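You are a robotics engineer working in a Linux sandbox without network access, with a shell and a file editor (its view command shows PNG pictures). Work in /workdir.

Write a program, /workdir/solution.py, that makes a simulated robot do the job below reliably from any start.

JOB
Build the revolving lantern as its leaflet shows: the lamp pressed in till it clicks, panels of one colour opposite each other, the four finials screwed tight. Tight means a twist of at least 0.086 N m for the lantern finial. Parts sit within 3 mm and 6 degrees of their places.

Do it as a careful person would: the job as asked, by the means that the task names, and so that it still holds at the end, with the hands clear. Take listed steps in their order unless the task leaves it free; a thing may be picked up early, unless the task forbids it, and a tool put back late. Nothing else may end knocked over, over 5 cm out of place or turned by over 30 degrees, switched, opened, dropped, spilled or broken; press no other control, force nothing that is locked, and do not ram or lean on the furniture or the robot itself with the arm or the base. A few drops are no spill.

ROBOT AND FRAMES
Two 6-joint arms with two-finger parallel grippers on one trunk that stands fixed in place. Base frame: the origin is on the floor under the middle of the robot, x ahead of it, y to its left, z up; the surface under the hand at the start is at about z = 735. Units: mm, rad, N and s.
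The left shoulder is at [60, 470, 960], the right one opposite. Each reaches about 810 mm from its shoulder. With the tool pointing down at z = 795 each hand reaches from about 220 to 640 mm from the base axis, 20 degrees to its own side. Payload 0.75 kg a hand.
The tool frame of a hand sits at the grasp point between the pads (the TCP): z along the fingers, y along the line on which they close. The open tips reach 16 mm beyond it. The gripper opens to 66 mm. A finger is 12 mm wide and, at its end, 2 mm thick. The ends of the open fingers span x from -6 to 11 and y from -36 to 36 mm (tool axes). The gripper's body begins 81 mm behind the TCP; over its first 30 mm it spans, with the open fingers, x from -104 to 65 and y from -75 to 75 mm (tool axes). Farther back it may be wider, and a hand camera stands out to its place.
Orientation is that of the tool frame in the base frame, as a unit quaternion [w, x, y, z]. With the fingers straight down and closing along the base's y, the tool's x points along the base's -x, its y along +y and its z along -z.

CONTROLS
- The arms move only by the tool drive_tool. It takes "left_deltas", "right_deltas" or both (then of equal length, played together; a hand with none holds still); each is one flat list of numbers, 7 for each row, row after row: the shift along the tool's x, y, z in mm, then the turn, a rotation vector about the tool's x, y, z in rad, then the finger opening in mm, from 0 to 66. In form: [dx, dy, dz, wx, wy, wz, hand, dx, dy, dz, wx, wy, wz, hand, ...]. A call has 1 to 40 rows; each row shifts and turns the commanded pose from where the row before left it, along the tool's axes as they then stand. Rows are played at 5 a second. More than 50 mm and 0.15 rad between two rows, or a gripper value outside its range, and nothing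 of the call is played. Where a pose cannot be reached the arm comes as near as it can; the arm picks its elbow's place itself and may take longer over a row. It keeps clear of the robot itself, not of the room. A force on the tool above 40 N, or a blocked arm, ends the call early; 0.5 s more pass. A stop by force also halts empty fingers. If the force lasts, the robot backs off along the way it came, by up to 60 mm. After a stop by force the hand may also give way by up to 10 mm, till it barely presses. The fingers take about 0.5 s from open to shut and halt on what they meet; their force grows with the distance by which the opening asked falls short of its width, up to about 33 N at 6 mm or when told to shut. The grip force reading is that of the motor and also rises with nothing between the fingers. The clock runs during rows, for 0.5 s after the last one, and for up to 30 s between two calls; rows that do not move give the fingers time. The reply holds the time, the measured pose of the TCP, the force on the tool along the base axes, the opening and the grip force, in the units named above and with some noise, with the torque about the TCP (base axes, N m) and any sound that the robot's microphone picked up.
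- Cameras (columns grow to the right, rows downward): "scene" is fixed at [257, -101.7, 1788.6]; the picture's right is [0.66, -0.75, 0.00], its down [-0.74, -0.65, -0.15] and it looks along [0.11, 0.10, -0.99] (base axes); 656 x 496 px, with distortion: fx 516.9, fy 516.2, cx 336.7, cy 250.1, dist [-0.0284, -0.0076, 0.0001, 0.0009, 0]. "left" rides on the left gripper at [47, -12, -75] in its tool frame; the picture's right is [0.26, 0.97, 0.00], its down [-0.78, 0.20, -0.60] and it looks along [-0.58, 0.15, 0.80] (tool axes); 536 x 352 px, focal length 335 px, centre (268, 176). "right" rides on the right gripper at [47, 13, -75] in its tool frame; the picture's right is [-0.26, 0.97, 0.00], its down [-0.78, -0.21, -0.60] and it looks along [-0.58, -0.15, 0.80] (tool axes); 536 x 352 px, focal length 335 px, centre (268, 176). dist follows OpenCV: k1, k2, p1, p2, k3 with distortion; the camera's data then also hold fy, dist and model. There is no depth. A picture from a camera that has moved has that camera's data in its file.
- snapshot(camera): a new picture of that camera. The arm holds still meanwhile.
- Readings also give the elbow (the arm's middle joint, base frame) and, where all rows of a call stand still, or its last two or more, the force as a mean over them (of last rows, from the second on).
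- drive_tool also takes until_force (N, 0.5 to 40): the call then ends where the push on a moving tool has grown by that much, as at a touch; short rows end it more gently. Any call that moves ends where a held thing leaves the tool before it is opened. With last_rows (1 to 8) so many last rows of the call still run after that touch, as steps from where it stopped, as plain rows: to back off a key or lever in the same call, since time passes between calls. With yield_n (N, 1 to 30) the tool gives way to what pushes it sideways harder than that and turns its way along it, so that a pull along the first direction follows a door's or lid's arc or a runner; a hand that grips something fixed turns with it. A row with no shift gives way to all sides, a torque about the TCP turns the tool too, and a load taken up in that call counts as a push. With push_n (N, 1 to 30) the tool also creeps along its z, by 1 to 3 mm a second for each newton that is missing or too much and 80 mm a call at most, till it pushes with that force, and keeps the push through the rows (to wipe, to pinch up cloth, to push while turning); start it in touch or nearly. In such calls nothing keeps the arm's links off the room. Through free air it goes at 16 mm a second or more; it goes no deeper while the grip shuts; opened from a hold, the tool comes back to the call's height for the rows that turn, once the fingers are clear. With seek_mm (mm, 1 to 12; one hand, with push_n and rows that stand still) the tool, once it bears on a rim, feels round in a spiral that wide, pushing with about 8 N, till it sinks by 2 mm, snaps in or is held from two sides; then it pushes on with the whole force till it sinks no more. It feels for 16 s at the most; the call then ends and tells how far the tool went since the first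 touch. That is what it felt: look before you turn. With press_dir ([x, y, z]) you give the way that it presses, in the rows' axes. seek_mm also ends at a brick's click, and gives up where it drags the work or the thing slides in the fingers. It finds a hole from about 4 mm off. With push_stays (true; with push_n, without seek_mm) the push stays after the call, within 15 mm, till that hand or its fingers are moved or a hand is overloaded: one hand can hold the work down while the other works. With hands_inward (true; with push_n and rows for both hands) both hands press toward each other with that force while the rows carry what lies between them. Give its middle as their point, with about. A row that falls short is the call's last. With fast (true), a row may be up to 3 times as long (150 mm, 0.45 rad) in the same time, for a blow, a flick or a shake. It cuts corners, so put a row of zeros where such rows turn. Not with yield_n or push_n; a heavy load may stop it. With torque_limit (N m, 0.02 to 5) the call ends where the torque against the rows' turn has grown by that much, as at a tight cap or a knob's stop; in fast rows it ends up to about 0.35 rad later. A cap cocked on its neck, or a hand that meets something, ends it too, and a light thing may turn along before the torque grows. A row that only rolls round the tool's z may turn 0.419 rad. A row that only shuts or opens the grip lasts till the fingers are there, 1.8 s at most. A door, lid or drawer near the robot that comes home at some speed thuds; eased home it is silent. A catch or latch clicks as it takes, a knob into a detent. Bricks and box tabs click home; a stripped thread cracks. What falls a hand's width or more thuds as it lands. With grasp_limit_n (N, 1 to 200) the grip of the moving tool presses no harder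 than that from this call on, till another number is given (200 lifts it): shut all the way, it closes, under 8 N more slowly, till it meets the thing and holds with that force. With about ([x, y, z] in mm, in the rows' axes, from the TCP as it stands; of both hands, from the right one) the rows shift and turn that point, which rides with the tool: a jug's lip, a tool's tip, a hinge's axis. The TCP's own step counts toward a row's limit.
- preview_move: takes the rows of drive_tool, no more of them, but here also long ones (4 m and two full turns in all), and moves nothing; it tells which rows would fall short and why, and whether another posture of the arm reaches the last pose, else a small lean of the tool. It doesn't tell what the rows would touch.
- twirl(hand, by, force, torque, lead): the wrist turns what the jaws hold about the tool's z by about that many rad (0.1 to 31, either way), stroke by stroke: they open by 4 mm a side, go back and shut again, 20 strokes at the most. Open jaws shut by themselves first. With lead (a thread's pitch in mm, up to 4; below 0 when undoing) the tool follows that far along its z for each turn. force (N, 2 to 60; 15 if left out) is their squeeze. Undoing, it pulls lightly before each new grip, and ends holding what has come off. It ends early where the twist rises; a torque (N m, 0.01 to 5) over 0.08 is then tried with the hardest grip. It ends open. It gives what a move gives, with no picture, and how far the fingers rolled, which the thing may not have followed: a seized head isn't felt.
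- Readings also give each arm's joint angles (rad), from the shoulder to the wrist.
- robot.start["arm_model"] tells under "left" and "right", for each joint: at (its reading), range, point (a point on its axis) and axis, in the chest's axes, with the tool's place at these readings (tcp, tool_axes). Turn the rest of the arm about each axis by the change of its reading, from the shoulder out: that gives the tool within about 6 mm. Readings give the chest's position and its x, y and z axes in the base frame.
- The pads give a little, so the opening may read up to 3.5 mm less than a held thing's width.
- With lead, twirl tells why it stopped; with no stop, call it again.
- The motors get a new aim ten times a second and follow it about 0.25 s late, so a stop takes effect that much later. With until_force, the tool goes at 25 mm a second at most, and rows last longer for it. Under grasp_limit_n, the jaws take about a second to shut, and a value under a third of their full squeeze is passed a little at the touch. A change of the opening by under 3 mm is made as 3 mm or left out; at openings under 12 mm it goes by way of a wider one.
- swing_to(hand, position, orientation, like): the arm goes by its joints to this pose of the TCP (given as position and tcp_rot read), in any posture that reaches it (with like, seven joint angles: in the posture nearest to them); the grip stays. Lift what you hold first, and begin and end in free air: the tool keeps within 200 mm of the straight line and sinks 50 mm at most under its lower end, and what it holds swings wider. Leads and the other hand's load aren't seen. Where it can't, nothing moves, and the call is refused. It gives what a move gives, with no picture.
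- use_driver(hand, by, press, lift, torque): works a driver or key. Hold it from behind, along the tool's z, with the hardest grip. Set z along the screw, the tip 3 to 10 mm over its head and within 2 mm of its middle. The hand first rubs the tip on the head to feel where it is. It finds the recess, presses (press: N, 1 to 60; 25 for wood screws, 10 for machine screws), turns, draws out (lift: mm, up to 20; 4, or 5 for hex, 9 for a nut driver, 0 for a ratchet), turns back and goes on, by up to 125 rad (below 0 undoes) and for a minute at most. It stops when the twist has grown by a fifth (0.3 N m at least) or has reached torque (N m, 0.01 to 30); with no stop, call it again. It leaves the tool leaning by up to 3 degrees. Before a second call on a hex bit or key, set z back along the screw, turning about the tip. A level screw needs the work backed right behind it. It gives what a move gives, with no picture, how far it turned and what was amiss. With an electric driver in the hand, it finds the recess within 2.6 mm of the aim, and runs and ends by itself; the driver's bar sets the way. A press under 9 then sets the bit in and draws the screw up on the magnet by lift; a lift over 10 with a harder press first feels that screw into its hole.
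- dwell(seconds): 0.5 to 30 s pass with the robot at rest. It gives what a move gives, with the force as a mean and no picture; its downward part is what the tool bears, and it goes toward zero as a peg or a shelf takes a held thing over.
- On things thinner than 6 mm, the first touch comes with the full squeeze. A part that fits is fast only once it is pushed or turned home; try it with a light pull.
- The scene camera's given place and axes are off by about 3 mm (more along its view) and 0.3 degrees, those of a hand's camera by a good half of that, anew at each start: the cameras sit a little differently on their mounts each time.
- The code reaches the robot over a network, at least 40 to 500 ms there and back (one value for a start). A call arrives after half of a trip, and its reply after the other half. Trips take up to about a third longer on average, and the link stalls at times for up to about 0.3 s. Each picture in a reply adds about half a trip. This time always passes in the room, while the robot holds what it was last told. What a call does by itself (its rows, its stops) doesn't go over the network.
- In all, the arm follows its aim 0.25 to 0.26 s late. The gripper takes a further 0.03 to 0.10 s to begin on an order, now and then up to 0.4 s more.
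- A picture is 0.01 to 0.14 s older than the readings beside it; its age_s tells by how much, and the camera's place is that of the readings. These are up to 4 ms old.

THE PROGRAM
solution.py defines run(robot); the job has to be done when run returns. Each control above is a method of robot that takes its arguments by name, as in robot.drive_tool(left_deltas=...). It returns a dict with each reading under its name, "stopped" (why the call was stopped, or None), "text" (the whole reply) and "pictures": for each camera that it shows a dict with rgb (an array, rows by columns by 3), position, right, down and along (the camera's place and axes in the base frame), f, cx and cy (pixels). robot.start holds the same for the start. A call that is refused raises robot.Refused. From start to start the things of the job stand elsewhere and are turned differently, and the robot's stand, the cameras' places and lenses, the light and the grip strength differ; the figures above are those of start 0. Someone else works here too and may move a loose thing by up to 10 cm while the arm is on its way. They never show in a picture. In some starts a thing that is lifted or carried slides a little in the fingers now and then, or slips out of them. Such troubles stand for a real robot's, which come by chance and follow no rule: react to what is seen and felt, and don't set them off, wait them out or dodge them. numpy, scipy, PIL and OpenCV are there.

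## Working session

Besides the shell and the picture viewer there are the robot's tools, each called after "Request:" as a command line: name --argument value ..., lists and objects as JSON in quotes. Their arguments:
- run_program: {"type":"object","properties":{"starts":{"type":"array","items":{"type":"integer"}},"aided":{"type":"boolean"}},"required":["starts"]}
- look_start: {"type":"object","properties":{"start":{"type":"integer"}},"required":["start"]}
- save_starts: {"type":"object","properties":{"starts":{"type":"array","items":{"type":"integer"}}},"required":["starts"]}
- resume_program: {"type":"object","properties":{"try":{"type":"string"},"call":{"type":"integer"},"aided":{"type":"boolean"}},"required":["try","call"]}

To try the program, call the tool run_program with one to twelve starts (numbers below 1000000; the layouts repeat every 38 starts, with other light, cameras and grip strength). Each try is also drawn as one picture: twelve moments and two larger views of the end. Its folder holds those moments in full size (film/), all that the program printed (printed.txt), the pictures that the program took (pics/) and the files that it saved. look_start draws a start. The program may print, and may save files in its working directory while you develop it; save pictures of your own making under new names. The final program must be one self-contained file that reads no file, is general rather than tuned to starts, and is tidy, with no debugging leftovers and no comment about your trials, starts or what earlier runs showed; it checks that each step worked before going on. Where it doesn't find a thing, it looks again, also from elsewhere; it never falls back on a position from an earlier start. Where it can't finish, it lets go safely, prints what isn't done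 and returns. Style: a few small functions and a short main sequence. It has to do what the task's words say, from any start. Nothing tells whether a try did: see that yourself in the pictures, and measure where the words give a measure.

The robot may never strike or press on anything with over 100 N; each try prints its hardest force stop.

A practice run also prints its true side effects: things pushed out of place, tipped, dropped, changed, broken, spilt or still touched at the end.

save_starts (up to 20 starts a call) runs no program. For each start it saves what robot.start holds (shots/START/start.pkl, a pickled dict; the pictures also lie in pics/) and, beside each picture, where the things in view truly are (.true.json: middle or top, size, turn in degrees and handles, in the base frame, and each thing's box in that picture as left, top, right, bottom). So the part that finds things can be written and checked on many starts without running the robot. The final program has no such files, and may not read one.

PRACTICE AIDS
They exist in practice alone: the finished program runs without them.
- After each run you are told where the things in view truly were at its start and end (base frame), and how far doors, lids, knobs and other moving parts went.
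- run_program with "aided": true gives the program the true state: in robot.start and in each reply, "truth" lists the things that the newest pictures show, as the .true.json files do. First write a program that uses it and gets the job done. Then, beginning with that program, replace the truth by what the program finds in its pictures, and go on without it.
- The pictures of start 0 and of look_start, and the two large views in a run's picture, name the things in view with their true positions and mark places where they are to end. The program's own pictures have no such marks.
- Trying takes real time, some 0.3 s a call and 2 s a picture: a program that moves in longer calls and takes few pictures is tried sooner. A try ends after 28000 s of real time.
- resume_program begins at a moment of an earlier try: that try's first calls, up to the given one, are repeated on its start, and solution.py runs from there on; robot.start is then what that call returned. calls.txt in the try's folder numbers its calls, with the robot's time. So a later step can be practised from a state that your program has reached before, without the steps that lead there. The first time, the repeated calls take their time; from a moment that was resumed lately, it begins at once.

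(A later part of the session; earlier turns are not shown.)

```bash
cd /workdir && cat src/g_world.py src/h_survey.py
```

```text
# ---------------------------------------------------------------- the work place: what is where, and ways through it

PARKED = {"left": pointing((270, 560, 1010), 25), "right": pointing((270, -560, 1010), -25)}
TUCKED = {"left": pointing((270, 170, 1070), -50), "right": pointing((270, -170, 1070), 50)}
WORK_PLACE = np.array([(x, y, BOARD_Z) for x in range(260, 700, 40) for y in range(-400, 340, 40)])
SIGHT = unit([0, -0.14, 1])
SWEEP = [(350, -300), (350, -80), (550, -80), (550, -300), (380, 120), (400, 320), (560, 100), (420, -520)]


class Workshop:
    def __init__(self, robot):
        self.robot = robot
        self.arms = self.left, self.right = Arm(robot, "left"), Arm(robot, "right")
        self.things, self.bench, self.newest = [], None, None
        self.scene_shift, self.side_fix = np.zeros(3), np.eye(4)
        self.setbacks, self.random = 0, np.random.default_rng(0)

    def whim(self):
        """Noise for the cost of a choice. It grows with the setbacks in a row, so that a new try goes another way."""
        return self.random.uniform(0, 0.8) * self.setbacks

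    def other(self, arm):
        return self.right if arm is self.left else self.left

    def resting(self, *but):
        return [t for t in self.things if t not in (*but, self.left.held, self.right.held)]

    @property
    def base(self):
        return next(t for t in self.things if t.kind is BASE)

    def loose(self, *kinds):
        """The things of these kinds that are not yet part of the lantern; one that is in a hand comes first."""
        things = [t for t in self.things if t.kind in kinds and t.seat is None]
        return sorted(things, key=lambda t: t not in (self.left.held, self.right.held))

    def mounted(self):
        return [t for t in self.things if t.seat is not None]

    def mount(self, thing, seat):
        thing.seat, thing.pose, self.newest = seat, self.base.pose @ seat, thing

    def move_lantern(self, T):
        for thing in self.mounted():
            thing.pose = T @ thing.seat

    def top_at(self, points):
        """Height of the board or the table under points."""
        p = apply(inv(self.bench.pose), points)[..., :2]
        return np.where(((p > BOARD.min(0)[:2]) & (p < BOARD.max(0)[:2])).all(-1), BOARD_Z, TABLE_Z)

    def obstacles(self, *but):
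        return [TABLE, self.bench.body, PLATFORM] + [t.body for t in self.resting(*but)]

    # -- moving

    def room(self, arm, q, obstacles, opening=None):
        return min(clearance(shape, at, obstacles) for shape, at in arm.bodies(q, opening))

    def raised(self, arm, q, height):
        """The posture q with the tool lifted to a height, and drawn in as far as that needs."""
        T = tool_at(arm.side, q)
        inward = unit((SHOULDER[arm.side] - T[:3, 3]) * (1, 1, 0))
        options = (arm.solve(pose(UP * (height - T[2, 3]) + inward * d) @ T) for d in range(0, 200, 15))
        return q if height <= T[2, 3] else next((o for o in options if o is not None), q)

    def route(self, arm, goal, obstacles):
        start = arm.joints
        ends = [(tool_at(arm.side, q)[:3, 3], self.room(arm, q, obstacles)) for q in (start, goal)]

        def clear(q, margin):
            here = tool_at(arm.side, q)[:3, 3]
            need = min(margin, *(room - 2 + margin / 160 * np.linalg.norm(here - end) for end, room in ends))
            return self.room(arm, q, obstacles) > need

        def stepped_out(q):
            options = [arm.solve(pose(step) @ tool_at(arm.side, q)) for step in circle(25, 20, 8)]
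            return max([q] + [o for o in options if o is not None], key=lambda o: self.room(arm, o, obstacles))

        for margin, detour in ((16, False), (12, True), (6, False), (6, True)):
            first, last = map(stepped_out, (start, goal)) if detour else (start, goal)
            for height in (0, 830, 870, 910, 950, 1000, 1050, 1110):
                stations = [start, first, self.raised(arm, first, height), self.raised(arm, last, height), last, goal]
                path = joint_path(arm.side, stations)
                if all(clear(q, margin) for a, b in zip([start] + path, path) for q in ((a + b) / 2, b)):
                    return path
        return None

    def travel(self, arm, T, opening=None, rest=0):
        """Take the tool to a pose by a free way; the other arm makes room if it has to."""
        goal, other = arm.solve(T, -0.02), self.other(arm)
        if goal is None:
            raise Trouble(f"the {arm.side} arm can't reach {T[:3, 3].round()}")
        if opening is not None:
            arm.opening = opening
        path = None
        if other.held or self.room(arm, goal, other.bodies()) > 25:
            path = self.route(arm, goal, self.obstacles() + other.bodies())
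        if path is None and T is not PARKED[arm.side]:
            self.park(other)
            path = self.route(arm, goal, self.obstacles() + other.bodies())
        if path is None:
            raise Trouble(f"no free way for the {arm.side} arm")
        arm.follow(path, rest=rest)

    def park(self, *arms):
        for arm in arms:
            if np.linalg.norm(gap(arm.pose, PARKED[arm.side])[:3]) > 40:
                self.travel(arm, PARKED[arm.side])

    # -- looking

    def out_of_sight(self, arm):
        """A resting pose in which the arm hides little of the work place from the scene camera."""
        def hidden(T):
            eye = self.robot.start["pictures"]["scene"]["position"]
            return sum(shape.hides(apply(inv(at), WORK_PLACE), apply(inv(at), eye)).mean()
                       for shape, at in arm.bodies(arm.solve(T)))

        return min(PARKED[arm.side], TUCKED[arm.side], key=hidden)

    def scene_view(self):
        for arm in self.arms:
            if self.bench:
                self.travel(arm, self.out_of_sight(arm))
            else:
                arm.follow(joint_path(arm.side, [arm.joints, arm.solve(self.out_of_sight(arm))]))
        picture = self.robot.snapshot(camera="scene")["pictures"]["scene"]
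        return View(picture, pose(self.scene_shift) @ camera_of(picture))

    def viewpoints(self, arm, point, distance, tilts=(-20, 0, 20, 40)):
        """The arm's postures in which its camera looks at a point between the open fingers."""
        for bearing, tilt in itertools.product(range(0, 360, 15), tilts):
            T = pointing(point, bearing, tilt) @ pose(-apply(arm.mount, SIGHT * distance))
            if arm.solve(T, 0.03) is not None:
                yield arm.solve(T)

    def look_at(self, point, distance, arms=None, but=()):
        """A picture of a point, from a free and unhindered viewpoint close to the arm's posture."""
        obstacles, screens, options = self.obstacles(), self.obstacles(*but), []
        aims = np.array(point) + np.vstack([circle(12, 8, 5), [0, 0, 4]])
        for arm, further in itertools.product(arms or self.arms, (0, 60, 130)):
            for q in self.viewpoints(arm, point, distance + further):
                away = np.abs(q - arm.joints) @ (1, 1, 1, 0.6, 0.6, 0.4)
                eye = (tool_at(arm.side, q) @ arm.mount)[:3, 3]
                options.append((away + further / 50 + angle(eye - point, UP) / 30 + 2 * self.whim(), arm, q, eye))
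        for allowed in (0, 3, 6):
            for _, arm, q, eye in sorted(options, key=lambda o: o[0]):
                hidden = sum(shape.hides(apply(inv(at), aims), apply(inv(at), eye)) for shape, at in screens)
                if np.count_nonzero(hidden) <= allowed and self.room(arm, q, obstacles, 66) > 20:
                    self.travel(arm, tool_at(arm.side, q), None if arm.held else 66.0, rest=1)
                    return arm.view()
        raise Trouble(f"no view of {np.round(point)}")

    def aim_across(self, arm, point, bearings, around):
        """Bring the arm's camera to look at a point from the side, about along one of the bearings."""
        options = []
        for distance in (220, 270, 330):
            for q in self.viewpoints(arm, point, distance, (15, 30, 42)):
                ahead = tool_at(arm.side, q)[:3, 2]
                amiss = min(abs(wrap(heading(ahead) - bearing)) for bearing in bearings) + angle(ahead, UP)
                options.append((amiss / 20 + strain(q) + distance / 50 + self.whim(), q))
        for _, q in sorted(options, key=lambda o: o[0]):
            if self.room(arm, q, self.obstacles() + around, 66) >= 30:
                return self.travel(arm, tool_at(arm.side, q), 66.0)
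        raise Trouble("no view from the side")

    def known(self, *but):
        """The solids that hide what stands on the board."""
        return moved(self.bench.pose, [LEAFLET] + HOLDERS) + [s for t in self.resting(*but) for s in t.solids]

    def candidates(self, view, thing, centre, span, rests=None):
        """Poses at which the view shows something like the thing, best first."""
        level = np.r_[centre[:2], self.top_at(centre)]
        for score, T in search(view, thing.kind, rests or thing.kind.rests, level, span, self.known(thing)):
            heart = apply(T, thing.kind.heart)
            ray = heart - view.camera[:3, 3]
            if score > 0.45:
                yield pose(ray / ray[2] * (self.top_at(heart) - level[2])) @ T

    def spot(self, view, thing, span=30):
        """Measure the thing's pose, if the view shows it, in whichever way it rests, near where it is thought to be."""
        results, around = [(0, None)], [t.body for t in self.resting(thing)]
        for _, rests in itertools.groupby(thing.kind.rests, key=lambda rest: round(rest[2, 2], 2)):
            for guess in itertools.islice(self.candidates(view, thing, thing.heart, span, list(rests)), 1):
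                trial = Thing(thing.kind, guess)
                uneven = np.ptp(self.top_at(apply(guess, thing.kind.shape.corners))) > 0
                slack = (6, 6, 5, 8, 8, 10) if uneven else (6, 6, 1, 1, 1, 10)
                results.append(best_fit(view, trial, pose(trial.heart), slack, around))
        found, T = max(results, key=lambda r: r[0])
        if found > thing.kind.faint:
            thing.pose = T
        return found > thing.kind.faint

    def confirm(self, view, thing, spare=0.0):
        """Improve the thing's pose, if the view shows it there."""
        found, T = best_fit(view, thing, pose(thing.heart), (3, 3, 1, 1, 1, 2), self.obstacles(thing)[1:])
        if found > thing.kind.faint + spare:
            thing.pose = T
        return found > thing.kind.faint + spare

    def inspect(self, thing, arms=None):
        view = self.look_at(thing.heart, 120 + 1.5 * thing.kind.shape.radius, arms, [thing])
        if thing.kind in (POST, PANEL) and thing.upright and self.confirm(view, thing, 0.12):
            return True
        return self.spot(view, thing) or self.confirm(view, thing, 0.27)

    def wide_views(self, *places):
        """Views of the whole work place with the area that each serves; first those of the given places."""
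        for place in places:
            yield self.look_at(place, 400), place, 150
        yield self.scene_view(), np.array([480, -60, BOARD_Z]), (260, 540)
        for x, y in SWEEP:
            place = np.array([x, y, BOARD_Z])
            yield self.look_at(place, 400), place, 160

    def locate(self, thing, arms=None):
        """Look closely at the thing; if it isn't there, hunt for it."""
        if self.inspect(thing, arms):
            return
        last = thing.pose
        for view, centre, span in self.wide_views(np.r_[thing.heart[:2], BOARD_Z]):
            for thing.pose in list(self.candidates(view, thing, centre, span))[:1]:
                if self.inspect(thing):
                    return
        thing.pose = last
        raise Trouble(f"the {thing.kind.name} wasn't found")


# ---------------------------------------------------------------- getting to know the place

UNSURE = 0.25


def find_racks_and_base(shop):
    """Find the racks and the base with the scene camera."""
    shop.scene_shift = np.zeros(3)
    view = shop.scene_view()
    racks = Thing(RACKS, search(view, RACKS, RACKS.rests, np.array([370, 40, BOARD_Z]), (110, 130))[0][1])
    refine([view], [(racks, pose(racks.heart), (9, 9, 0.3, 0.1, 0.1, 3))], reaches=(3, 2, 2, 1.5))
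    shop.bench = Thing(BENCH, racks.pose)
    shop.things = [Thing(kind, racks.pose @ T) for kind, T in RACKED]
    hits = search(view, BASE, BASE.rests, np.array([500, -60, BOARD_Z]), (220, 340), shop.known())
    shop.things.append(Thing(BASE, hits[0][1]))


def varied_viewpoints(shop, arm, point, count):
    """Postures that look at a point and differ as much as they can."""
    obstacles = shop.obstacles()
    options = [q for d in (230, 340) for q in shop.viewpoints(arm, point, d, (-25, 0, 25))]
    options = [q for q in options if abs(q[3]) < 1.2 and tool_at(arm.side, q)[2, 3] > 870
               and shop.room(arm, q, obstacles, 66) >= 30]
    if not options:
        raise Trouble("no view of the base")
    chosen = [min(options, key=lambda q: np.abs(q[3::2]).sum() + shop.whim())]
    while len(chosen) < count:
        chosen.append(max(options, key=lambda q: min(np.linalg.norm((q - c) * (1, 1, 1, 1, 1, 0.5)) for c in chosen)))
    return sorted(chosen, key=lambda q: q[5])


def sight_base(arm, base):
    """One measurement for the calibration, or None."""
    view = arm.view()
    rests = [turn("z", heading(base.pose[:3, 0]) + a) for a in range(-12, 13, 3)]
    seen = Thing(BASE, search(view, BASE, rests, base.pose[:3, 3], 70)[0][1])
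    found, weights = refine([view], [(seen, pose(seen.pose[:3, 3]), (30, 30, 30, 8, 8, 8))],
                            reaches=(9, 8, 7, 6, 5, 4, 4, 3, 3, 2, 2, 1.5, 1.5, 1.5))
    spread = np.linalg.inv(weights) + np.diag([0.2] * 3 + [0.002] * 3) ** 2
    whiten = np.linalg.cholesky(np.linalg.inv(spread)).T
    return (arm, arm.read, inv(view.camera) @ seen.pose, view.camera, whiten) if found[0] > 0.4 else None


def fit_arms(shop, sightings, rough):
    """Set the joint offsets and camera mounts that explain the sightings. Gives the base's pose and the misses."""
    spread = np.r_[10, 10, 0.5, np.radians([0.1, 0.1, 2]),
                   np.tile(np.r_[np.radians([1.5, 1, 1, 3, 3, 3]), 2, 2, 2, np.radians([0.2] * 3)], 2)]

    def misses(x):
        x = x * spread
        for arm, values in zip(shop.arms, x[6:].reshape(2, 12)):
            arm.offsets, arm.mount = values[:6], nudged(MOUNT[arm.side], values[6:])
        return np.array([whiten @ gap(camera @ seen, camera @ inv(tool_at(arm.side, read + arm.offsets) @ arm.mount)
                                      @ nudged(rough, x[:6])) for arm, read, seen, camera, whiten in sightings])

    x = least_squares(lambda x: np.r_[misses(x).ravel(), x], np.zeros(30), loss="soft_l1", f_scale=2.5).x
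    return nudged(rough, x[:6] * spread[:6]), np.linalg.norm(misses(x), axis=1)


def calibrate(shop):
    """Learn from views of the base where the hands truly are; a view that the others belie is left out."""
    base, sightings, misses = shop.base, [], []
    rough = base.pose
    for arm in shop.arms:
        for q in varied_viewpoints(shop, arm, base.heart, 6):
            q = np.clip(q, LOWEST + arm.offsets + 0.03, HIGHEST + arm.offsets - 0.03)
            shop.travel(arm, tool_at(arm.side, q), rest=1)
            sightings += filter(None, [sight_base(arm, base)])
            if sightings:
                base.pose, misses = fit_arms(shop, sightings, rough)
        shop.park(arm)
    while len(sightings) > 10 and max(misses) > 7:
        del sightings[np.argmax(misses)]
        base.pose, misses = fit_arms(shop, sightings, rough)
    if any(sum(s[0] is arm and miss < 7 for s, miss in zip(sightings, misses)) < 5 for arm in shop.arms):
        raise Trouble("the views of the base disagree")
    shop.scene_shift = base.pose[:3, 3] - rough[:3, 3]
    for thing in shop.resting(base) + [shop.bench]:
        thing.pose = pose(shop.scene_shift) @ thing.pose


def find_loose_parts(shop):
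    """Find the parts that lie about; the lamp is listed first, then the others from near to far."""
    wanted, racked = [ROOF, DRUM, LAMP] + [FINIAL] * 4, len(shop.things)
    for view, centre, span in shop.wide_views():
        for kind in dict.fromkeys(wanted):
            for T in list(shop.candidates(view, Thing(kind, None), centre, span)):
                thing = Thing(kind, T)
                if kind in wanted and clearance(*thing.body, [t.body for t in shop.things]) > -1 \
                        and all(np.linalg.norm(t.heart - thing.heart) > 22 for t in shop.things):
                    shop.things.append(thing)
                    wanted.remove(kind)
        if not wanted:
            shop.things[racked:] = sorted(shop.things[racked:], key=lambda t: (
                t.kind is not LAMP, np.linalg.norm(t.heart - SHOULDER["right"])))
            return
    raise Trouble("not found: " + ", ".join(kind.name for kind in wanted))


def sight_racks(shop):
    """Measure the racks with the left hand's camera, and tell the red panels from the yellow ones."""
    racks = Thing(RACKS, shop.bench.pose)
    view = shop.look_at(apply(racks.pose, (125, 80, 50)), 400, [shop.left])
    racks.pose = search(view, RACKS, RACKS.rests, racks.heart, 25)[0][1]
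    found, _ = refine([view], [(racks, pose(racks.heart), (4, 4, 1, 0.2, 0.2, 1))])
    if found[0] < 0.4:
        raise Trouble("the racks don't show")
    shop.bench.pose = racks.pose
    for thing, (_, holder) in zip(shop.things, RACKED):
        thing.pose = racks.pose @ holder
    shares = {panel: yellowness(shop, view, panel) for panel in shop.loose(PANEL)}
    second, third = sorted(shares.values())[1:3]
    if not second <= UNSURE <= third or third - second < 0.15:
        raise Trouble("the panels' colours don't show")
    for panel, share in shares.items():
        panel.red = share <= second


def yellowness(shop, view, panel):
    """The share of yellow in what the view shows of a panel's faces."""
    points = apply(panel.pose, [(x, 0, z) for x in range(-36, 37, 6) for z in range(20, 95, 6)])
    points, eye = points[view.sees(points)], view.camera[:3, 3]
    for shape, at in shop.obstacles(panel):
        points = points[~shape.hides(apply(inv(at), points), apply(inv(at), eye))]
    columns, rows = view.project(points).round().astype(int).T
    NOTE("yellow", len(points), view.colours["gold"][rows, columns].sum() / max(1, len(points)))
    return view.colours["gold"][rows, columns].mean() if len(points) > 12 else UNSURE
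```

```bash
cd /workdir && cat src/i_handle.py src/j_pass.py
```

```text
# ---------------------------------------------------------------- taking things up and putting them down

@dataclass
class Grasp:
    arm: Arm
    tool: np.ndarray
    grip: np.ndarray
    width: float
    opening: int


def pinches(thing):
    """(point, bearing of the fingers' faces or None for any, width, cost) for the places to pinch a thing."""
    kind, along = thing.kind, thing.pose[:3, 2]
    if kind is BASE:
        walls = [thing.pose @ turn("z", a) for a in (0, 90, 180, 270)]
        return [(apply(T, (s, 50, 22)), heading(T[:3, 0]), kind.width, abs(s) / 30)
                for T in walls for s in (0, -18, 18)]
    if thing.upright and kind is POST:
        return [(apply(thing.pose, (0, 0, z)), heading(thing.pose[:3, k]), kind.width, abs(z - 48) / 40)
                for k in (0, 1) for z in (48, 56)]
    if thing.upright and kind is PANEL:
        return [(apply(thing.pose, (side * s, 0, z)), heading(thing.pose[:3, 0]), kind.width, s / 8)
                for s, z in ((1, 56), (12, 60), (23, 90), (34, 55), (34, 75)) for side in (-1, 1)]
    if thing.upright:
        return [(thing.heart, None, kind.width, 0)]
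    places = [(0, 0, kind.width)] + [(-4, 2, kind.width)] * (kind is FINIAL)
    places += [(-12, 0, 28), (9, 0, 28), (26, 0, 18), (47, 0, 3), (63, 0, 9)] * (kind is LAMP)
    return [(thing.heart + s * along + up * UP, heading(along), width, abs(s) / 15 + up) for s, up, width in places]


def postures(shop, thing, arm, tilts, skews, rolls):
    """(cost, pinch frame, the same without its skew, width, opening) for ways to take the thing, plainest first."""
    options = []
    for point, facing, width, cost in pinches(thing):
        ways = [(b, 0) for b in range(0, 360, 15)] if facing is None else \
            itertools.product((facing, facing + 180), skews)
        for (bearing, skew), tilt, roll in itertools.product(ways, tilts, rolls):
            frame = pointing(point, bearing + skew, tilt, roll)
            q = arm.solve(frame @ shift(z=-10))
            if q is not None:
                effort = cost + abs(skew) / 20 + abs(tilt) / 45 + abs(roll) / 12 + strain(q) + shop.whim()
                opening = min(66, round(width + 13 + abs(skew) / 5))
                options.append((effort, frame, pointing(point, bearing, tilt, roll), width, opening))
    return sorted(options, key=lambda o: o[0])


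def grasps(shop, thing, arm, tilts, skews=(0,), rolls=(0,), obstacles=None, backs=(6, 13)):
    """The grasps that the arm can reach by a free approach, the plainest first.

    The TCP stays back from the pinched point by the first of `backs` that fits, or by what keeps the tips off the top.
    """
    obstacles = obstacles or shop.obstacles(thing)
    for _, frame, straight, width, opening in postures(shop, thing, arm, tilts, skews, rolls):
        tips = apply(frame, box(6.3, opening / 2 + 2.2, (16, 16)))
        short = (shop.top_at(tips + circle(5, 0, 4)[:, None]) + 2 - tips[:, 2]).max() / -frame[2, 2]
        for back in np.maximum(short, backs) if short < 14.5 else ():
            if fits(arm, [frame @ shift(z=-back - d) for d in (0, 23, 46, 70)], opening, obstacles, thing):
                yield Grasp(arm, frame @ shift(z=-back), inv(straight @ shift(z=-back)) @ thing.pose, width, opening)
                break


def fits(arm, poses, opening, obstacles, thing=None):
    """Whether the arm reaches each pose with its gripper clear; only its tips may come close to a top or the thing."""
    gripper = gripper_shape(arm.side, opening)
    return all(arm.solve(T, 0.01) is not None for T in poses) and all(
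        clearance(gripper, T, obstacles[2:], 5) > 4 and clearance(gripper, T, obstacles[:2], 5) > 1.2
        and (thing is None or clearance(gripper, T, [thing.body], 5) > 1) for T in poses)


def site(shop):
    """Where the lantern is built: on the board, close to the right arm and in view of the left."""
    y = max(BOARD[0, 1] + 78, -215 - shop.bench.pose[1, 3])
    return pose(apply(shop.bench.pose, (max(BOARD[0, 0] + 78, 335 - shop.bench.pose[0, 3]), y, 0)),
                shop.bench.pose[:3, :3])


def landings(shop, thing, grasp, attitude):
    """(cost, pose) for the free, level places where the grasp can set the thing down, the handiest first."""
    arm, kind, obstacles, options = grasp.arm, thing.kind, shop.obstacles(thing), []
    spots = apply(shop.bench.pose, [(x, y, 0) for x in range(-50, 300, 25) for y in range(-720, 120, 25)])
    spots[:, 2] = shop.top_at(spots)
    obstacles += [(TOWER, site(shop))] * (arm is shop.right)
    around = obstacles[2:]
    for shape, at in around:
        spots = spots[shape.depth(apply(inv(at), spots + 8 * UP)) > 38]
    outward = (spots - SHOULDER["right"]) * (1, 1, 0)
    far = np.linalg.norm(outward, axis=1)
    for yaw in range(0, 360, 15):
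        T = turn("z", yaw) @ attitude
        T = shift(*-apply(T, kind.heart)[:2], -apply(T, kind.shape.corners)[:, 2].min()) @ T
        foot = spots[:, None] + apply(T, kind.shape.corners[::5]) + unit(apply(T, kind.shape.corners[::5])) * 12
        level = (np.ptp(shop.top_at(foot), axis=1) == 0) & (apply(inv(shop.bench.pose), foot)[..., 0].min(1) > -76)
        wrist = apply(T @ inv(grasp.grip), (0, 0, -HAND)) + spots - SHOULDER[arm.side]
        cost = np.abs(far - 370) / 70 + np.abs(spots[:, 1] + 480) / 200
        if T[2, 2] < 0.5:
            cost += np.abs(unit(outward) @ T[:3, 2] - np.where(far < 440, 1, -1))
        options += [(c, pose(s) @ T) for c, s, w in zip(cost[level], spots[level], wrist[level]) if w @ w < 592 ** 2]
    for cost, T in sorted(options, key=lambda o: o[0]):
        tool = T @ inv(grasp.grip)
        q = arm.solve(tool, 0.02)
        way = [tool, shift(z=45) @ tool, tool @ shift(z=-35), tool @ shift(z=-70)]
        if q is not None and strain(q) < 0.9 and clearance(kind.shape, T, around) > 26 \
                and clearance(kind.shape, shift(z=12) @ T, obstacles[1:2]) > 11 \
                and fits(arm, way, grasp.opening, obstacles):
            yield cost, T


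def raising_grasps(shop, thing, obstacles=None):
    """Grasps of a lying thing at half a right angle, from its top end, so that it can be set on its foot."""
    backs = (12,) if thing.kind is FINIAL else (6, 13)
    for grasp in grasps(shop, thing, shop.right, (45, -45), obstacles=obstacles, backs=backs):
        tips = apply(inv(grasp.grip), box(6.3, 0, (16, 16)))
        if abs(angle(grasp.tool[:3, 2], -thing.pose[:3, 2]) - 45) < 9 and grasp.width == thing.kind.width \
                and tips[:, 2].min() > 1.2:
            yield grasp


def plan_standing_up(shop, thing):
    for grasp in raising_grasps(shop, thing):
        for _, goal in landings(shop, thing, grasp, np.eye(4)):
            return grasp, goal
    return None


def any_grasps(shop, thing):
    """Grasps by either hand: first from a coarse choice of attitudes, then from a fine one."""
    widest = 90 if thing.kind is FINIAL else 45
    coarse = ((0, 15, -15, 30, -30, 45, -45, 53, -52, 60),
              (0, 10, -10, 20, -20, 32, -32, 45, -45, 60, -60, 75, -75, 90), (0, 12, -12, 24, -24))
    fine = (range(-58, 63, 4), range(-87, 88, 6), range(-32, 33, 8))
    for (tilts, skews, rolls), arm in itertools.product((coarse, fine), (shop.right, shop.left)):
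        yield from itertools.islice(grasps(shop, thing, arm, tilts, [s for s in skews if abs(s) <= widest], rolls), 20)


def leads_on(shop, thing, arm, goal):
    """Whether the right arm gets on better once an arm has carried the thing to the goal."""
    there, obstacles = Thing(thing.kind, goal), shop.obstacles(thing)
    if np.linalg.norm(there.heart - thing.heart) < 20:
        return False
    if arm is shop.right and not there.upright:
        return any(raising_grasps(shop, there, obstacles))
    return any(grasps(shop, there, shop.right, (0, 20, -20) if arm is shop.left else (0,), obstacles=obstacles))


def plan_fetching(shop, thing):
    """Any grasp, and a place from which the right arm gets on better."""
    attitude, tried = np.eye(4) if thing.upright else turn("y", 90), set()
    for grasp in any_grasps(shop, thing):
        for _, goal in itertools.islice(landings(shop, thing, grasp, attitude), 50):
            if goal.tobytes() not in tried and leads_on(shop, thing, grasp.arm, goal):
                return grasp, goal
            tried.add(goal.tobytes())
    raise NoWay(f"no way to take the {thing.kind.name}")


def reach_and_close(arm, thing, tool, width, within, squeeze=FULL_SQUEEZE):
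    """Go in along the fingers and shut them; if they don't meet the thing's width, go back."""
    before, opening = arm.pose, arm.opening
    try:
        arm.line(tool @ shift(z=-28))
        arm.line(tool, step=8)
        arm.settle(tool, within, 3)
        arm.set_opening(0, grasp_limit_n=min(squeeze, thing.kind.squeeze))
        if not max(width - 6, 0.4) < arm.width < opening - 3.5:
            raise Trouble(f"the fingers missed the {thing.kind.name}")
    except Trouble:
        arm.set_opening(opening)
        arm.line(before)
        raise


def pick(shop, thing, grasp, squeeze=FULL_SQUEEZE):
    arm, heart = grasp.arm, thing.heart
    shop.travel(arm, grasp.tool @ shift(z=-70), grasp.opening, rest=1)
    thing.astray = not shop.confirm(arm.view(), thing)
    if thing.astray:
        raise Trouble(f"the {thing.kind.name} isn't where it was")
    tool = pose((thing.heart - heart) * (1, 1, 0)) @ grasp.tool
    reach_and_close(arm, thing, tool, grasp.width, 1.3, squeeze)
    slip = inv(arm.pose) @ tool[:, 3]
    arm.held, arm.grip = thing, shift(slip[0], 0, slip[2]) @ grasp.grip


def let_go(arm, opening, back=70):
    arm.held = None
    arm.set_opening(opening)
    arm.line(arm.pose @ shift(z=-back))


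def put_down(shop, arm, T, opening):
    shop.travel(arm, shift(z=45) @ T @ inv(arm.grip), rest=1)
    before = arm.grip
    arm.check_grip(arm.view())
    tool = T @ inv(arm.grip)
    if arm.solve(tool) is None:
        tool = T @ inv(before)
    arm.line(shift(z=8) @ tool)
    arm.line(shift(z=-0.5) @ tool, step=4, trust=0)
    thing = arm.held
    let_go(arm, opening)
    thing.pose = T


def carry(shop, thing, grasp, goal):
    pick(shop, thing, grasp)
    grasp.arm.line(grasp.arm.pose @ shift(z=-70), step=15)
    put_down(shop, grasp.arm, goal, grasp.opening)
    shop.setbacks = 0


def unload(shop, arm):
    """Set what the hand holds down at a free place."""
    thing = arm.held
    grasp = Grasp(arm, arm.pose, arm.grip, arm.width, min(66, round(arm.width + 14)))
    laid = thing.kind.rests[-1] if thing.kind in (POST, PANEL) else turn("y", 90)
    stands = thing.upright and thing.kind not in (POST, PANEL)
    for attitude in (np.eye(4), laid) if stands else (laid, np.eye(4)):
        for _, goal in landings(shop, thing, grasp, attitude):
            return put_down(shop, arm, goal, grasp.opening)
    raise NoWay(f"no place to put the {thing.kind.name}")


def plumb_grasp(shop, thing):
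    """A grasp from straight above that will still be free when the lantern has grown, or None."""
    obstacles = shop.obstacles(thing) + [(TOWER, site(shop))] * (thing.kind in (ROOF, FINIAL))
    return next(grasps(shop, thing, shop.right, (0,), obstacles=obstacles), None) if thing.upright else None


def in_the_way(shop, thing):
    return clearance(BASE.shape, site(shop), [thing.body], 60) < 22


def next_move(shop, thing):
    """The carry that brings the thing closer to standing within the right arm's reach; None once it does."""
    if thing.upright:
        handy = angle(thing.pose[:3, 2], UP) < 4 and plumb_grasp(shop, thing) and not in_the_way(shop, thing)
        return None if handy else plan_fetching(shop, thing)
    return plan_standing_up(shop, thing) or plan_fetching(shop, thing)


def make_handy(shop, thing):
    """Stand the thing up where the right hand can take it from straight above."""
    for arm in shop.arms:
        if arm.held:
            unload(shop, arm)
    for _ in range(6):
        shop.locate(thing)
        move = next_move(shop, thing)
        if move is None:
            return
        carry(shop, thing, *move)
    raise Trouble(f"the {thing.kind.name} didn't come to stand")


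def plan_base_move(shop, base):
    for grasp in grasps(shop, base, shop.right, (0, 15, 30, -15, 45, -30), (0, 15, -15, 30, -30)):
        for yaw in sorted(range(0, 360, 90), key=lambda a: abs(wrap(a - heading(base.pose[:3, 0])))):
            goal = site(shop) @ turn("z", yaw)
            way = [shift(z=up) @ goal @ inv(grasp.grip) for up in (0, 45)]
            if fits(shop.right, way, grasp.opening, shop.obstacles(base)):
                return grasp, goal
    raise Trouble("no way to take the base")


# ---------------------------------------------------------------- from the racks to the right hand

MEETINGS = [(400, -130, 950), (340, -130, 950), (420, -180, 950), (330, -60, 950)]
TOP_PLACES = {POST: [(0, 98), (0, 104), (0, 109)], PANEL: [(x, z) for z in (100, 96) for x in (0, 12, -12, 24, -24)]}


def top_grips(shop, kind, seats, places):
    """Poses of a post or a panel in a right hand that holds it by its top and can set it in a seat, the best first."""
    gripper, options = gripper_shape("right", round(kind.width + 13)), []
    yaws = range(0, 360, 90 if kind is POST else 180)
    for (x, z), yaw, tilt in itertools.product(places, yaws, (0, 12, -12, 24, -24)):
        tools = [shop.base.pose @ seat @ pointing((x, 0, z), yaw, tilt) for seat in seats]
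        strains = [strain(q) for q in (shop.right.solve(tool, 0.05) for tool in tools) if q is not None]
        if strains and clearance(gripper, tools[0], [t.body for t in shop.mounted()], 5) > 3:
            options.append((min(strains) + (abs(tilt) + abs(x) + 3 * z) / 20, inv(pointing((x, 0, z), yaw, tilt))))
    return [grip for _, grip in sorted(options, key=lambda o: o[0])]


def meeting(shop, thing, left_grip, right_grip, apart=11, leans=(0,)):
    """A pose of the thing at which both hands can hold it at once, or None."""
    (left, right), opening, options = shop.arms, round(thing.kind.width + 13), []
    grippers = [(gripper_shape("left", opening), inv(left_grip)), (gripper_shape("right", opening), inv(right_grip))]
    if clearance(*grippers[0], grippers[1:]) < apart:
        return None
    for point, yaw, lean in itertools.product(MEETINGS, range(0, 360, 15), leans):
        T = pose(point) @ turn("z", yaw) @ turn("y", lean) @ shift(z=-50)
        qs = [arm.solve(T @ inv(grip) @ shift(z=-back), 0.1 - back / 1000)
              for arm, grip in ((left, left_grip), (right, right_grip)) for back in (0, 70)]
        if all(q is not None for q in qs):
            options.append((strain(qs[0]) + strain(qs[2]), T, qs[0], qs[2]))
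    for _, T, left_joints, right_joints in sorted(options, key=lambda o: o[0])[:8]:
        there = left.bodies(left_joints, opening)[:2]
        if min(clearance(*body, there) for body in right.bodies(right_joints, opening)[:2]) > apart - 1 \
                and all(clearance(*body, shop.obstacles(thing)) > 20 for body in there + [(thing.kind.shape, T)]):
            return T
    return None


def plan_passing(shop, thing, grips):
    """A grasp by the left hand from which the right hand can take the thing with one of the grips.

    Fingers that come at a skew may reach only a little way over the thing, or they would wedge it in its holder.
    """
    obstacles = shop.obstacles(thing)
    tilts = [sign * tilt for tilt in (75, 68, 60, 52, 45) for sign in (-1, 1)]
    for skew in range(0, 33, 4):
        for grasp in grasps(shop, thing, shop.left, tilts, {skew, -skew}):
            beside = apply(grasp.grip, thing.kind.shape.sparse)
            overlap = 16 - beside[np.abs(beside[:, 0]) < 11 - beside[:, 2] / 3, 2].min()
            way = [shift(z=up) @ grasp.tool for up in (15, 30, 45)]
            if (overlap < 40 or not skew) and fits(shop.left, way, grasp.opening, obstacles) \
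                    and any(meeting(shop, thing, grasp.grip, grip) is not None for grip in grips):
                return grasp
    raise NoWay(f"no way to pass the {thing.kind.name} from hand to hand")


def lift_clear(arm, low):
    """Lift from a pose, and pull on as long as what is held comes along. Gives whether it came out of its holder."""
    arm.line(low, trust=0)
    for up in (32, 45):
        arm.line(shift(z=up) @ low, step=8, trust=0)
        risen = gap(low, arm.pose)[2]
        NOTE("lift", gap(low, arm.pose)[:3], arm.reply["left_contact_force"], arm.width, arm.reply["left_gripper_force"])
        if not 5 < risen < 24:
            break
    return risen >= 24


def take_out(shop, thing, grips):
    """The left hand takes the thing by its side, rights it in its holder and lifts it out; rocks it if it sticks.

    A panel is held lightly till it is out, since a hard grip can wedge it.
    """
    if thing.astray:
        shop.locate(thing)
    arm, grasp = shop.left, plan_passing(shop, thing, grips)
    pick(shop, thing, grasp, 10 if thing.kind is PANEL else FULL_SQUEEZE)
    lean = thing.pose[:3, 2] * (1, 1, 0) * (arm.pose[2, 3] - thing.pose[2, 3]) * thing.upright
    racked, low = thing.pose, pose(-lean) @ arm.pose
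    if any(lift_clear(arm, pose(aside) @ low) for aside in [np.zeros(3), *circle(3, 0, 4)]):
        return arm.set_opening(0, grasp_limit_n=FULL_SQUEEZE)
    arm.line(low, trust=0)
    let_go(arm, grasp.opening)
    thing.pose, thing.astray = racked, True
    raise Trouble(f"the {thing.kind.name} sticks in its holder")


def hold_out(shop, thing, grips):
    """The left hand takes the thing to where the right hand can get it with one of the grips."""
    for apart, leans, grip in itertools.product((9, 4), ((0,), (-50, -25, 25, 50)), grips):
        T = meeting(shop, thing, shop.left.grip, grip, apart, leans)
        if T is not None:
            return shop.travel(shop.left, T @ inv(shop.left.grip))
    raise NoWay(f"the hands can't meet at the {thing.kind.name}")


def free_grip(shop, thing, grips, opening):
    """The best of the grips that the right hand can get, as the left hand holds the thing now."""
    there = shop.left.bodies(opening=opening)[:2]
    for apart, grip in itertools.product((6, 3), grips):
        way = [shop.right.solve(thing.pose @ inv(grip) @ shift(z=-back), 0.02) for back in (0, 60)]
        if all(q is not None and shop.room(shop.right, q, there, opening) > apart for q in way):
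            return grip
    raise Trouble(f"the {thing.kind.name} has moved in the left hand")


def pass_over(shop, thing, seats):
    """The left hand gives the thing to the right hand, which looks how it hangs and takes it by its top.

    The grips high up and off the middle are kept for a thing that has slid in the left hand.
    """
    (left, right), opening, places = shop.arms, thing.kind.width + 13, TOP_PLACES[thing.kind]
    if left.held is not thing:
        take_out(shop, thing, top_grips(shop, thing.kind, seats, places[:1]))
    grips = top_grips(shop, thing.kind, seats, places)
    hold_out(shop, thing, grips)
    across = heading(left.pose[:3, 1])
    shop.aim_across(right, thing.heart, (across, across + 180), left.bodies())
    if not left.check_grip(right.view(), (3, 2, 3, 1.5, 4, 1.5), left.bodies()[:1]):
        raise Trouble(f"the {thing.kind.name} doesn't show in the left hand")
    grip = free_grip(shop, thing, grips, opening)
    NOTE("top grip", inv(grip)[:3, 3], round(angle(grip[:3, 2], -UP)))
    shop.travel(right, thing.pose @ inv(grip) @ shift(z=-60), opening, rest=1)
    _, thing.pose = best_fit(right.view(), thing, left.pose, (1, 2.5, 1, 1, 0.5, 1), left.bodies()[:1])
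    NOTE("fine", gap(np.eye(4), inv(left.pose) @ thing.pose @ inv(left.grip)))
    left.hold(thing)
    reach_and_close(right, thing, thing.pose @ inv(grip), thing.kind.width, 1)
    right.hold(thing)
    let_go(left, opening + 8)
```

```bash
cd /workdir && cat src/k_fit.py src/l_screw.py src/m_main.py
```

```text
# ---------------------------------------------------------------- fitting parts to the lantern

ON_BOARD = (2, 2, 1.2, 0.4, 0.4, 0.7)
PECKS = [(0, 0)] * 4 + [tuple(circle(1.3, 0, 8)[k, :2]) for k in (0, 4, 2, 6, 1, 5, 3, 7)]


def frame_of(shop):
    """The base and the parts that sit firmly on it, as one thing, and the bodies of the other things."""
    parts = [t for t in shop.mounted() if t.kind in (BASE, POST, ROOF)]
    shape = Shape([s for t in parts for s in moved(t.seat, t.kind.shape.solids)],
                  [line for t in parts for line in moved(t.seat, t.kind.shape.lines)])
    lantern = Thing(Kind("lantern", shape, BASE.marks, BASE.rests, heart=BASE.heart), shop.base.pose)
    return lantern, [t.body for t in shop.resting(*parts)]


def find_lantern(shop):
    """Measure where the lantern stands, with a free hand; if it has been moved, hunt for it."""
    lantern, before = frame_of(shop)[0], shop.base.pose
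    arms = [arm for arm in shop.arms[::-1] if not arm.held][:1]
    for distance, span in ((330, 40), (480, 140)):
        view = shop.look_at(apply(before, (0, 0, 80)), distance, arms or None, but=shop.mounted())
        lantern.pose = search(view, lantern.kind, lantern.kind.rests, before[:3, 3], span)[0][1]
        lantern.pose = lantern.pose @ turn("z", 90 * round(heading((inv(lantern.pose) @ before)[:3, 0]) / 90))
        found, T = best_fit(view, lantern, pose(lantern.heart), (5, 5, 1, 0.5, 0.5, 4), shop.obstacles(*shop.mounted()))
        if found > 0.45:
            return shop.move_lantern(T)
    raise Trouble("the lantern wasn't found")


def tool_over(shop, seat, up, aside=(0, 0)):
    return shop.base.pose @ seat @ shift(*aside, up) @ inv(shop.right.grip)


def watch(shop, seat, entry, bearing):
    """Bring the left hand's camera to look across the lantern at the seat's mouth, about along the bearing."""
    way = [joints_for("right", tool_over(shop, seat, up)) for up in (0, entry + 30)]
    shop.aim_across(shop.left, apply(shop.base.pose @ seat, (0, 0, entry + 15)), [bearing],
                    [body for q in way for body in shop.right.bodies(q)])


def fit_pair(arm, views, part, lantern, around):
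    """Fit the held part and the lantern to both views. Gives the part's share, both poses and the side camera's."""
    part, lantern, side = Thing(part.kind, part.pose), Thing(lantern.kind, lantern.pose), copy.copy(views[1])
    size = part.kind.shape.radius
    found, _ = refine([views[0], side], [(part, arm.pose, (1.5, 0.5, 2, size / 90, size / 25, size / 70)),
                                         (lantern, pose(lantern.heart), ON_BOARD)], around, (3, 2, 2, 1.5, 1.5))
    return found[0], part.pose, lantern.pose, side.camera


def measure(shop):
    """Measure the part in the right hand, which may have slid, and the lantern, in new pictures by both hands."""
    arm, part, (lantern, around) = shop.right, shop.right.held, frame_of(shop)
    own, side = arm.view(), shop.left.view()
    side.hand += arm.bodies()[:1]
    side.camera = shop.side_fix @ side.camera
    found, seen = best_fit(side, lantern, pose(lantern.heart), (4, 4, 2, 0.7, 0.7, 2), around + [part.body])
    if found < 0.4:
        raise Trouble("the lantern isn't where it was")
    lantern.pose = shift(*seen[:2, 3], BOARD_Z) @ turn("z", heading(seen[:3, 0]))
    side.camera = lantern.pose @ inv(seen) @ side.camera
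    slid = Thing(part.kind, arm.fit_held(side, around=around + [lantern.body])[1])
    guesses = [part, slid] if distance_apart(part.kind, slid.pose, part.pose) > 4 else [part]
    fitted = [fit_pair(arm, (own, side), guess, lantern, around) for guess in guesses]
    found, part_pose, lantern_pose, camera = max(fitted, key=lambda fit: fit[0])
    if found < part.kind.faint + 0.06:
        raise Trouble(f"the {part.kind.name} sits askew in the hand")
    shop.side_fix, part.pose = camera @ inv(shop.left.pose @ shop.left.mount), part_pose
    arm.hold(part)
    shop.move_lantern(lantern_pose)


def height_over(shop, seat):
    """How far the highest corner of the held part's foot is above its place."""
    corners = shop.right.held.kind.shape.corners
    foot = corners[corners[:, 2] < corners[:, 2].min() + 0.1]
    height = (apply(inv(shop.base.pose @ seat) @ shop.right.held.pose, foot) - foot)[:, 2].max()
    NOTE("height", round(height, 1), gap(tool_over(shop, seat, 0), shop.right.pose))
    return height


def easiest(shop, seat, step):
    """The seat, turned by so many steps that it suits the right arm best."""
    def effort(seat):
        q = shop.right.solve(tool_over(shop, seat, 0))
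        return 99 if q is None else strain(q)

    return min((seat @ turn("z", a) for a in range(0, 360, step)), key=effort)


def lower_home(shop, seat):
    """Lower the part till it bears on its seat; if it sticks, press a little harder. Gives whether it got there."""
    for depth in (2, 5):
        shop.right.press(tool_over(shop, seat, 0), depth)
        if height_over(shop, seat) > 2:
            measure(shop)
        if height_over(shop, seat) < 2.5:
            return True
    return False


def press_home(shop, seat):
    """Press harder and harder till a click is heard. Gives whether it was."""
    arm = shop.right
    for depth in range(2, 19, 2):
        if any("snap" in sound or "click" in sound for sound in arm.sounds):
            return True
        arm.press(tool_over(shop, seat, 0), depth, step=4)
        NOTE("press", depth, gap(tool_over(shop, seat, 0), arm.pose))
    return False


def peck(shop, seat, entry, aside):
    """Line the part up just over the seat's mouth and lower it. Gives whether both cameras show that it entered."""
    arm, probe = shop.right, min(5, entry + 1)
    arm.line(tool_over(shop, seat, entry + 5, aside), step=6)
    measure(shop)
    arm.settle(tool_over(shop, seat, entry + 4, aside), 1.3, 2, arm.grip[:3, 3])
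    arm.line(tool_over(shop, seat, entry - probe, aside), step=3, trust=0)
    NOTE("peck", np.round(aside, 1), gap(tool_over(shop, seat, entry - probe), arm.pose))
    measure(shop)
    return height_over(shop, seat) < entry - min(probe, entry) / 2


def set_in(shop, seat, entry, finish=lower_home, bearing=-60, above=30, dodge=0):
    """Feel the part in the right hand into its seat, which it begins to enter `entry` mm above it.

    On its way down to there it keeps `dodge` mm beside its line.
    """
    arm = shop.right
    shop.travel(arm, tool_over(shop, seat, entry + above, (0, dodge)))
    watch(shop, seat, entry, bearing)
    measure(shop)
    arm.sounds.clear()
    try:
        if dodge:
            arm.line(tool_over(shop, seat, entry + 5, (0, dodge)), step=10)
            measure(shop)
            arm.settle(tool_over(shop, seat, entry + 5, (0, dodge)), 1, 2, arm.grip[:3, 3])
        if not any(peck(shop, seat, entry, aside) and finish(shop, seat) for aside in PECKS):
            raise Trouble(f"the {arm.held.kind.name} didn't go in")
    except Trouble:
        if arm.held:
            arm.line(tool_over(shop, seat, entry + above), step=10)
        raise


def check_seated(shop, part):
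    found, T = best_fit(shop.right.view(), part, pose(part.heart), (2, 2, 1, 2, 2, 2), shop.obstacles(part)[1:])
    NOTE("left", part.kind.name, round(found, 2), gap(part.pose, T))
    if found < 0.3:
        part.seat, part.astray = None, True
        raise Trouble(f"the {part.kind.name} didn't stay in its place")


def release(shop, seat, back=60):
    """Take the push off the part, leave it in its seat and see that it stays there."""
    arm, part = shop.right, shop.right.held
    arm.line(arm.pose, trust=0)
    shop.mount(part, seat)
    let_go(arm, min(66, part.kind.width + 13), back)
    part.pose = shop.base.pose @ seat
    check_seated(shop, part)


# ---------------------------------------------------------------- screwing a finial down

ROOF_TOP, THREAD, PITCH = 144.0, 4.2, 0.8
STROKE, MOST_TURN = 1.5 * np.pi, 75
TWISTS, LAST_TURN = (0.1, 0.12, 0.12), 0.24
WIDE, FIRM = 44.0, 15.3


def over_stud(shop, finial, wrist):
    """The tool's pose on the finial's axis with the tips just clear of the roof and the last joint at an angle."""
    arm = shop.right
    q = joints_for(arm.side, shop.base.pose @ pointing((*finial.seat[:2, 3], ROOF_TOP + 20), 0))
    return tool_at(arm.side, np.r_[q[:5], wrist + arm.offsets[5]])


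def sight_finial(shop, finial):
    """Whether the finial shows on its stud; if so, the lantern is taken to stand where that puts it."""
    view = shop.right.view()
    _, T = best_fit(view, finial, pose(finial.heart), (3, 3, 0.3, 0.5, 0.5, 0.1))
    pixels = view.covered(moved(T, FINIAL.shape.solids), 0) & ~view.blind
    NOTE("sight", gap(finial.pose, T)[:3].round(1), pixels.sum(), view.colours["gold"][pixels].mean())
    if view.colours["gold"][pixels].sum() < 0.6 * max(pixels.sum(), 300):
        return False
    shop.move_lantern(shift(*gap(finial.pose, T)[:2]) @ shop.base.pose)
    return True


def open_round(shop, finial):
    shop.right.opening = WIDE
    shop.right.line(over_stud(shop, finial, shop.right.read[5]), rest=1)


def grip_anew(shop, finial):
    """Swing back by three quarters of a turn: the fingers then shut across their last grip and centre the finial."""
    arm = shop.right
    open_round(shop, finial)
    arm.roll(-STROKE / 2 - arm.read[5])
    if not sight_finial(shop, finial):
        raise Trouble("the finial doesn't show between the fingers")
    arm.settle(over_stud(shop, finial, arm.read[5]), 1, 3)
    arm.set_opening(0, grasp_limit_n=FULL_SQUEEZE)
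    if arm.width < FIRM:
        raise Trouble("the fingers missed the finial on its stud")
    arm.press(over_stud(shop, finial, arm.read[5]), 2.5)


def come_back_to(shop, finial):
    """Bring the fingers round a finial that is on its stud already."""
    shop.travel(shop.right, over_stud(shop, finial, -STROKE / 2) @ shift(z=-45), WIDE, rest=1)
    if not sight_finial(shop, finial):
        finial.seat = None
        raise Trouble("the finial didn't stay on its stud")
    shop.right.line(over_stud(shop, finial, -STROKE / 2), step=10)
    grip_anew(shop, finial)


def screw_tight(shop, finial):
    """Turn stroke by stroke, slowly near the roof, till the twist stops the wrist again and again at one place.

    The soft wrist springs back at a stop, so a short plain turn comes last.
    """
    arm, total, stops = shop.right, 0, 0
    while stops < len(TWISTS):
        if total > MOST_TURN:
            raise Trouble("the finial doesn't get tight")
        if arm.read[5] > STROKE / 2 - 0.2 or arm.width < FIRM:
            grip_anew(shop, finial)
        before, rise = arm.read[5], finial.seat[2, 3] - ROOF_TOP
        pace = 0.04 if stops else 0.1 if rise < 1 else 0.4
        through = arm.roll(STROKE / 2 - before, pace, torque_limit=TWISTS[stops])
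        turned = arm.read[5] - before
        total += max(turned, 0.2)
        shop.mount(finial, shift(z=-min(rise, PITCH * turned / 2 / np.pi)) @ finial.seat)
        stops = 0 if through or arm.width < FIRM else stops + 1 if turned < 0.4 else 1
        NOTE("roll", round(total, 2), stops, round(turned, 2), arm.width, apply(inv(finial.pose), arm.pose[:3, 3]))
    arm.roll(LAST_TURN, 0.08)


# ---------------------------------------------------------------- the steps of the job

def survey(shop):
    find_racks_and_base(shop)
    calibrate(shop)
    find_loose_parts(shop)


def set_base(shop):
    base = shop.base
    if shop.right.held is base:
        put_down(shop, shop.right, min((site(shop) @ turn("z", a) for a in range(0, 360, 90)),
                                       key=lambda T: angle(T[:3, 0], base.pose[:3, 0])), 27)
    for thing in shop.loose(ROOF, DRUM, LAMP, FINIAL):
        if in_the_way(shop, thing):
            make_handy(shop, thing)
    shop.locate(base, [shop.right])
    if np.linalg.norm(gap(base.pose, site(shop))[:2]) > 15 or abs(wrap(heading(base.pose[:3, 0]), 90)) > 8:
        carry(shop, base, *plan_base_move(shop, base))
        shop.locate(base, [shop.right])
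    base.pose = base.pose @ turn("z", -90 * round(heading(base.pose[:3, 0]) / 90))
    base.seat = np.eye(4)


def lay_out(shop):
    """Stand the loose parts within reach; one that is hemmed in by the racks waits till they are empty."""
    for thing in shop.loose(ROOF, DRUM, LAMP, FINIAL):
        attempt(shop, functools.partial(make_handy, thing=thing))


def take_from_above(shop, kind):
    thing, arm = shop.loose(kind)[0], shop.right
    if arm.held is not thing:
        make_handy(shop, thing)
        pick(shop, thing, plumb_grasp(shop, thing))
        arm.line(shift(z=50) @ arm.pose, step=12)
    return thing


def fit_lamp(shop):
    take_from_above(shop, LAMP)
    seat = easiest(shop, shift(z=12.5), 15)
    set_in(shop, seat, 7.7, press_home)
    release(shop, seat, 90)


def fit_drum(shop):
    take_from_above(shop, DRUM)
    seat = easiest(shop, shift(z=39), 15)
    set_in(shop, seat, 13, above=72)
    release(shop, seat)


def free_seat(shop, kind, seats):
    taken = [t.seat[:2, 3] for t in shop.mounted() if t.kind is kind]
    return next(s for s in seats if all(np.linalg.norm(s[:2, 3] - place) > 9 for place in taken))


def fit_post(shop):
    post = shop.loose(POST)[0]
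    seat = free_seat(shop, POST, [turn("z", a) @ shift(50, 50, 31) @ turn("z", 180) for a in (0, 90, 180, 270)])
    if shop.right.held is not post:
        pass_over(shop, post, [seat])
    set_in(shop, seat, 18)
    release(shop, seat)


def fit_panel(shop):
    panel = shop.loose(PANEL)[0]
    seat = free_seat(shop, PANEL, [turn("z", a) @ shift(0, 50, 31) for a in ((180, 0) if panel.red else (90, 270))])
    if shop.right.held is not panel:
        pass_over(shop, panel, [seat, seat @ turn("z", 180)])
    seat = easiest(shop, seat, 180)
    set_in(shop, seat, 105, bearing=-80 if panel.red else -35, dodge=7)
    release(shop, seat)


def fit_roof(shop):
    take_from_above(shop, ROOF)
    seat = easiest(shop, shift(z=136), 90)
    set_in(shop, seat, 16)
    release(shop, seat)


def start_finial(shop):
    """Put a finial on a free stud, with the fingers so turned that the side camera sees between them."""
    finial = take_from_above(shop, FINIAL)
    seat = free_seat(shop, FINIAL, [turn("z", a) @ shift(50, 50, ROOF_TOP + THREAD) for a in (0, 180, 90, 270)])
    seat = seat @ turn("z", -85 - heading(tool_over(shop, seat, 0)[:3, 0]))
    set_in(shop, seat, 3.8, bearing=-85)
    shop.mount(finial, seat)


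def tighten_finial(shop):
    arm = shop.right
    if shop.newest.seat is None:
        start_finial(shop)
    finial = shop.newest
    if arm.held is finial:
        arm.held = None
    else:
        come_back_to(shop, finial)
    screw_tight(shop, finial)
    open_round(shop, finial)
    arm.line(arm.pose @ shift(z=-45))
    if not sight_finial(shop, finial):
        raise Trouble("the tightened finial doesn't show")


STEPS = [("find the parts", survey), ("set the base ready", set_base), ("lay out the parts", lay_out),
         ("tell the panels apart", sight_racks), ("press in the lamp", fit_lamp), ("hang the drum", fit_drum),
         *[("set in a post", fit_post)] * 4, *[("slide in a panel", fit_panel)] * 4, ("lay on the roof", fit_roof),
         *[("put a finial on", start_finial), ("screw a finial tight", tighten_finial)] * 4]


def draw_back(shop, arm):
    """If the hand is close to something: open and draw it back, or lift the part that it holds."""
    if shop.room(arm, arm.joints, shop.obstacles() + shop.other(arm).bodies()) < 12:
        if not arm.held:
            arm.set_opening(min(66, max(arm.width + 14, 32)))
        arm.line(shift(z=40) @ arm.pose if arm.held else arm.pose @ shift(z=-50), step=12)


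def recover(shop):
    """After trouble, get the hands free and see where the lantern stands."""
    for arm in shop.arms[::-1] if shop.bench else ():
        with contextlib.suppress(Trouble):
            draw_back(shop, arm)
    if shop.mounted():
        with contextlib.suppress(Trouble):
            if shop.right.held:
                shop.park(shop.right)
            find_lantern(shop)


def attempt(shop, step):
    """Try a step till it works or the setbacks grow too many. Gives whether it worked."""
    shop.setbacks = 0
    for _ in range(12):
        try:
            step(shop)
            return True
        except Trouble as trouble:
            print("trouble:", trouble)
            NOTE("TROUBLE", trouble)
            recover(shop)
            shop.setbacks += 3 if isinstance(trouble, NoWay) else 1
            if shop.setbacks > 5:
                break
    return False


def leave(shop):
    """Set down what the hands still hold and take them out of the way."""
    for arm in shop.arms if shop.bench else ():
        with contextlib.suppress(Trouble):
            if arm.held:
                unload(shop, arm)
            shop.park(arm)


def run(robot):
    shop, steps = Workshop(robot), list(STEPS)
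    while steps and attempt(shop, steps[0][1]):
        steps.pop(0)
    leave(shop)
    print("not done: " + ", ".join(name for name, _ in steps) if steps else "the lantern is built")
```

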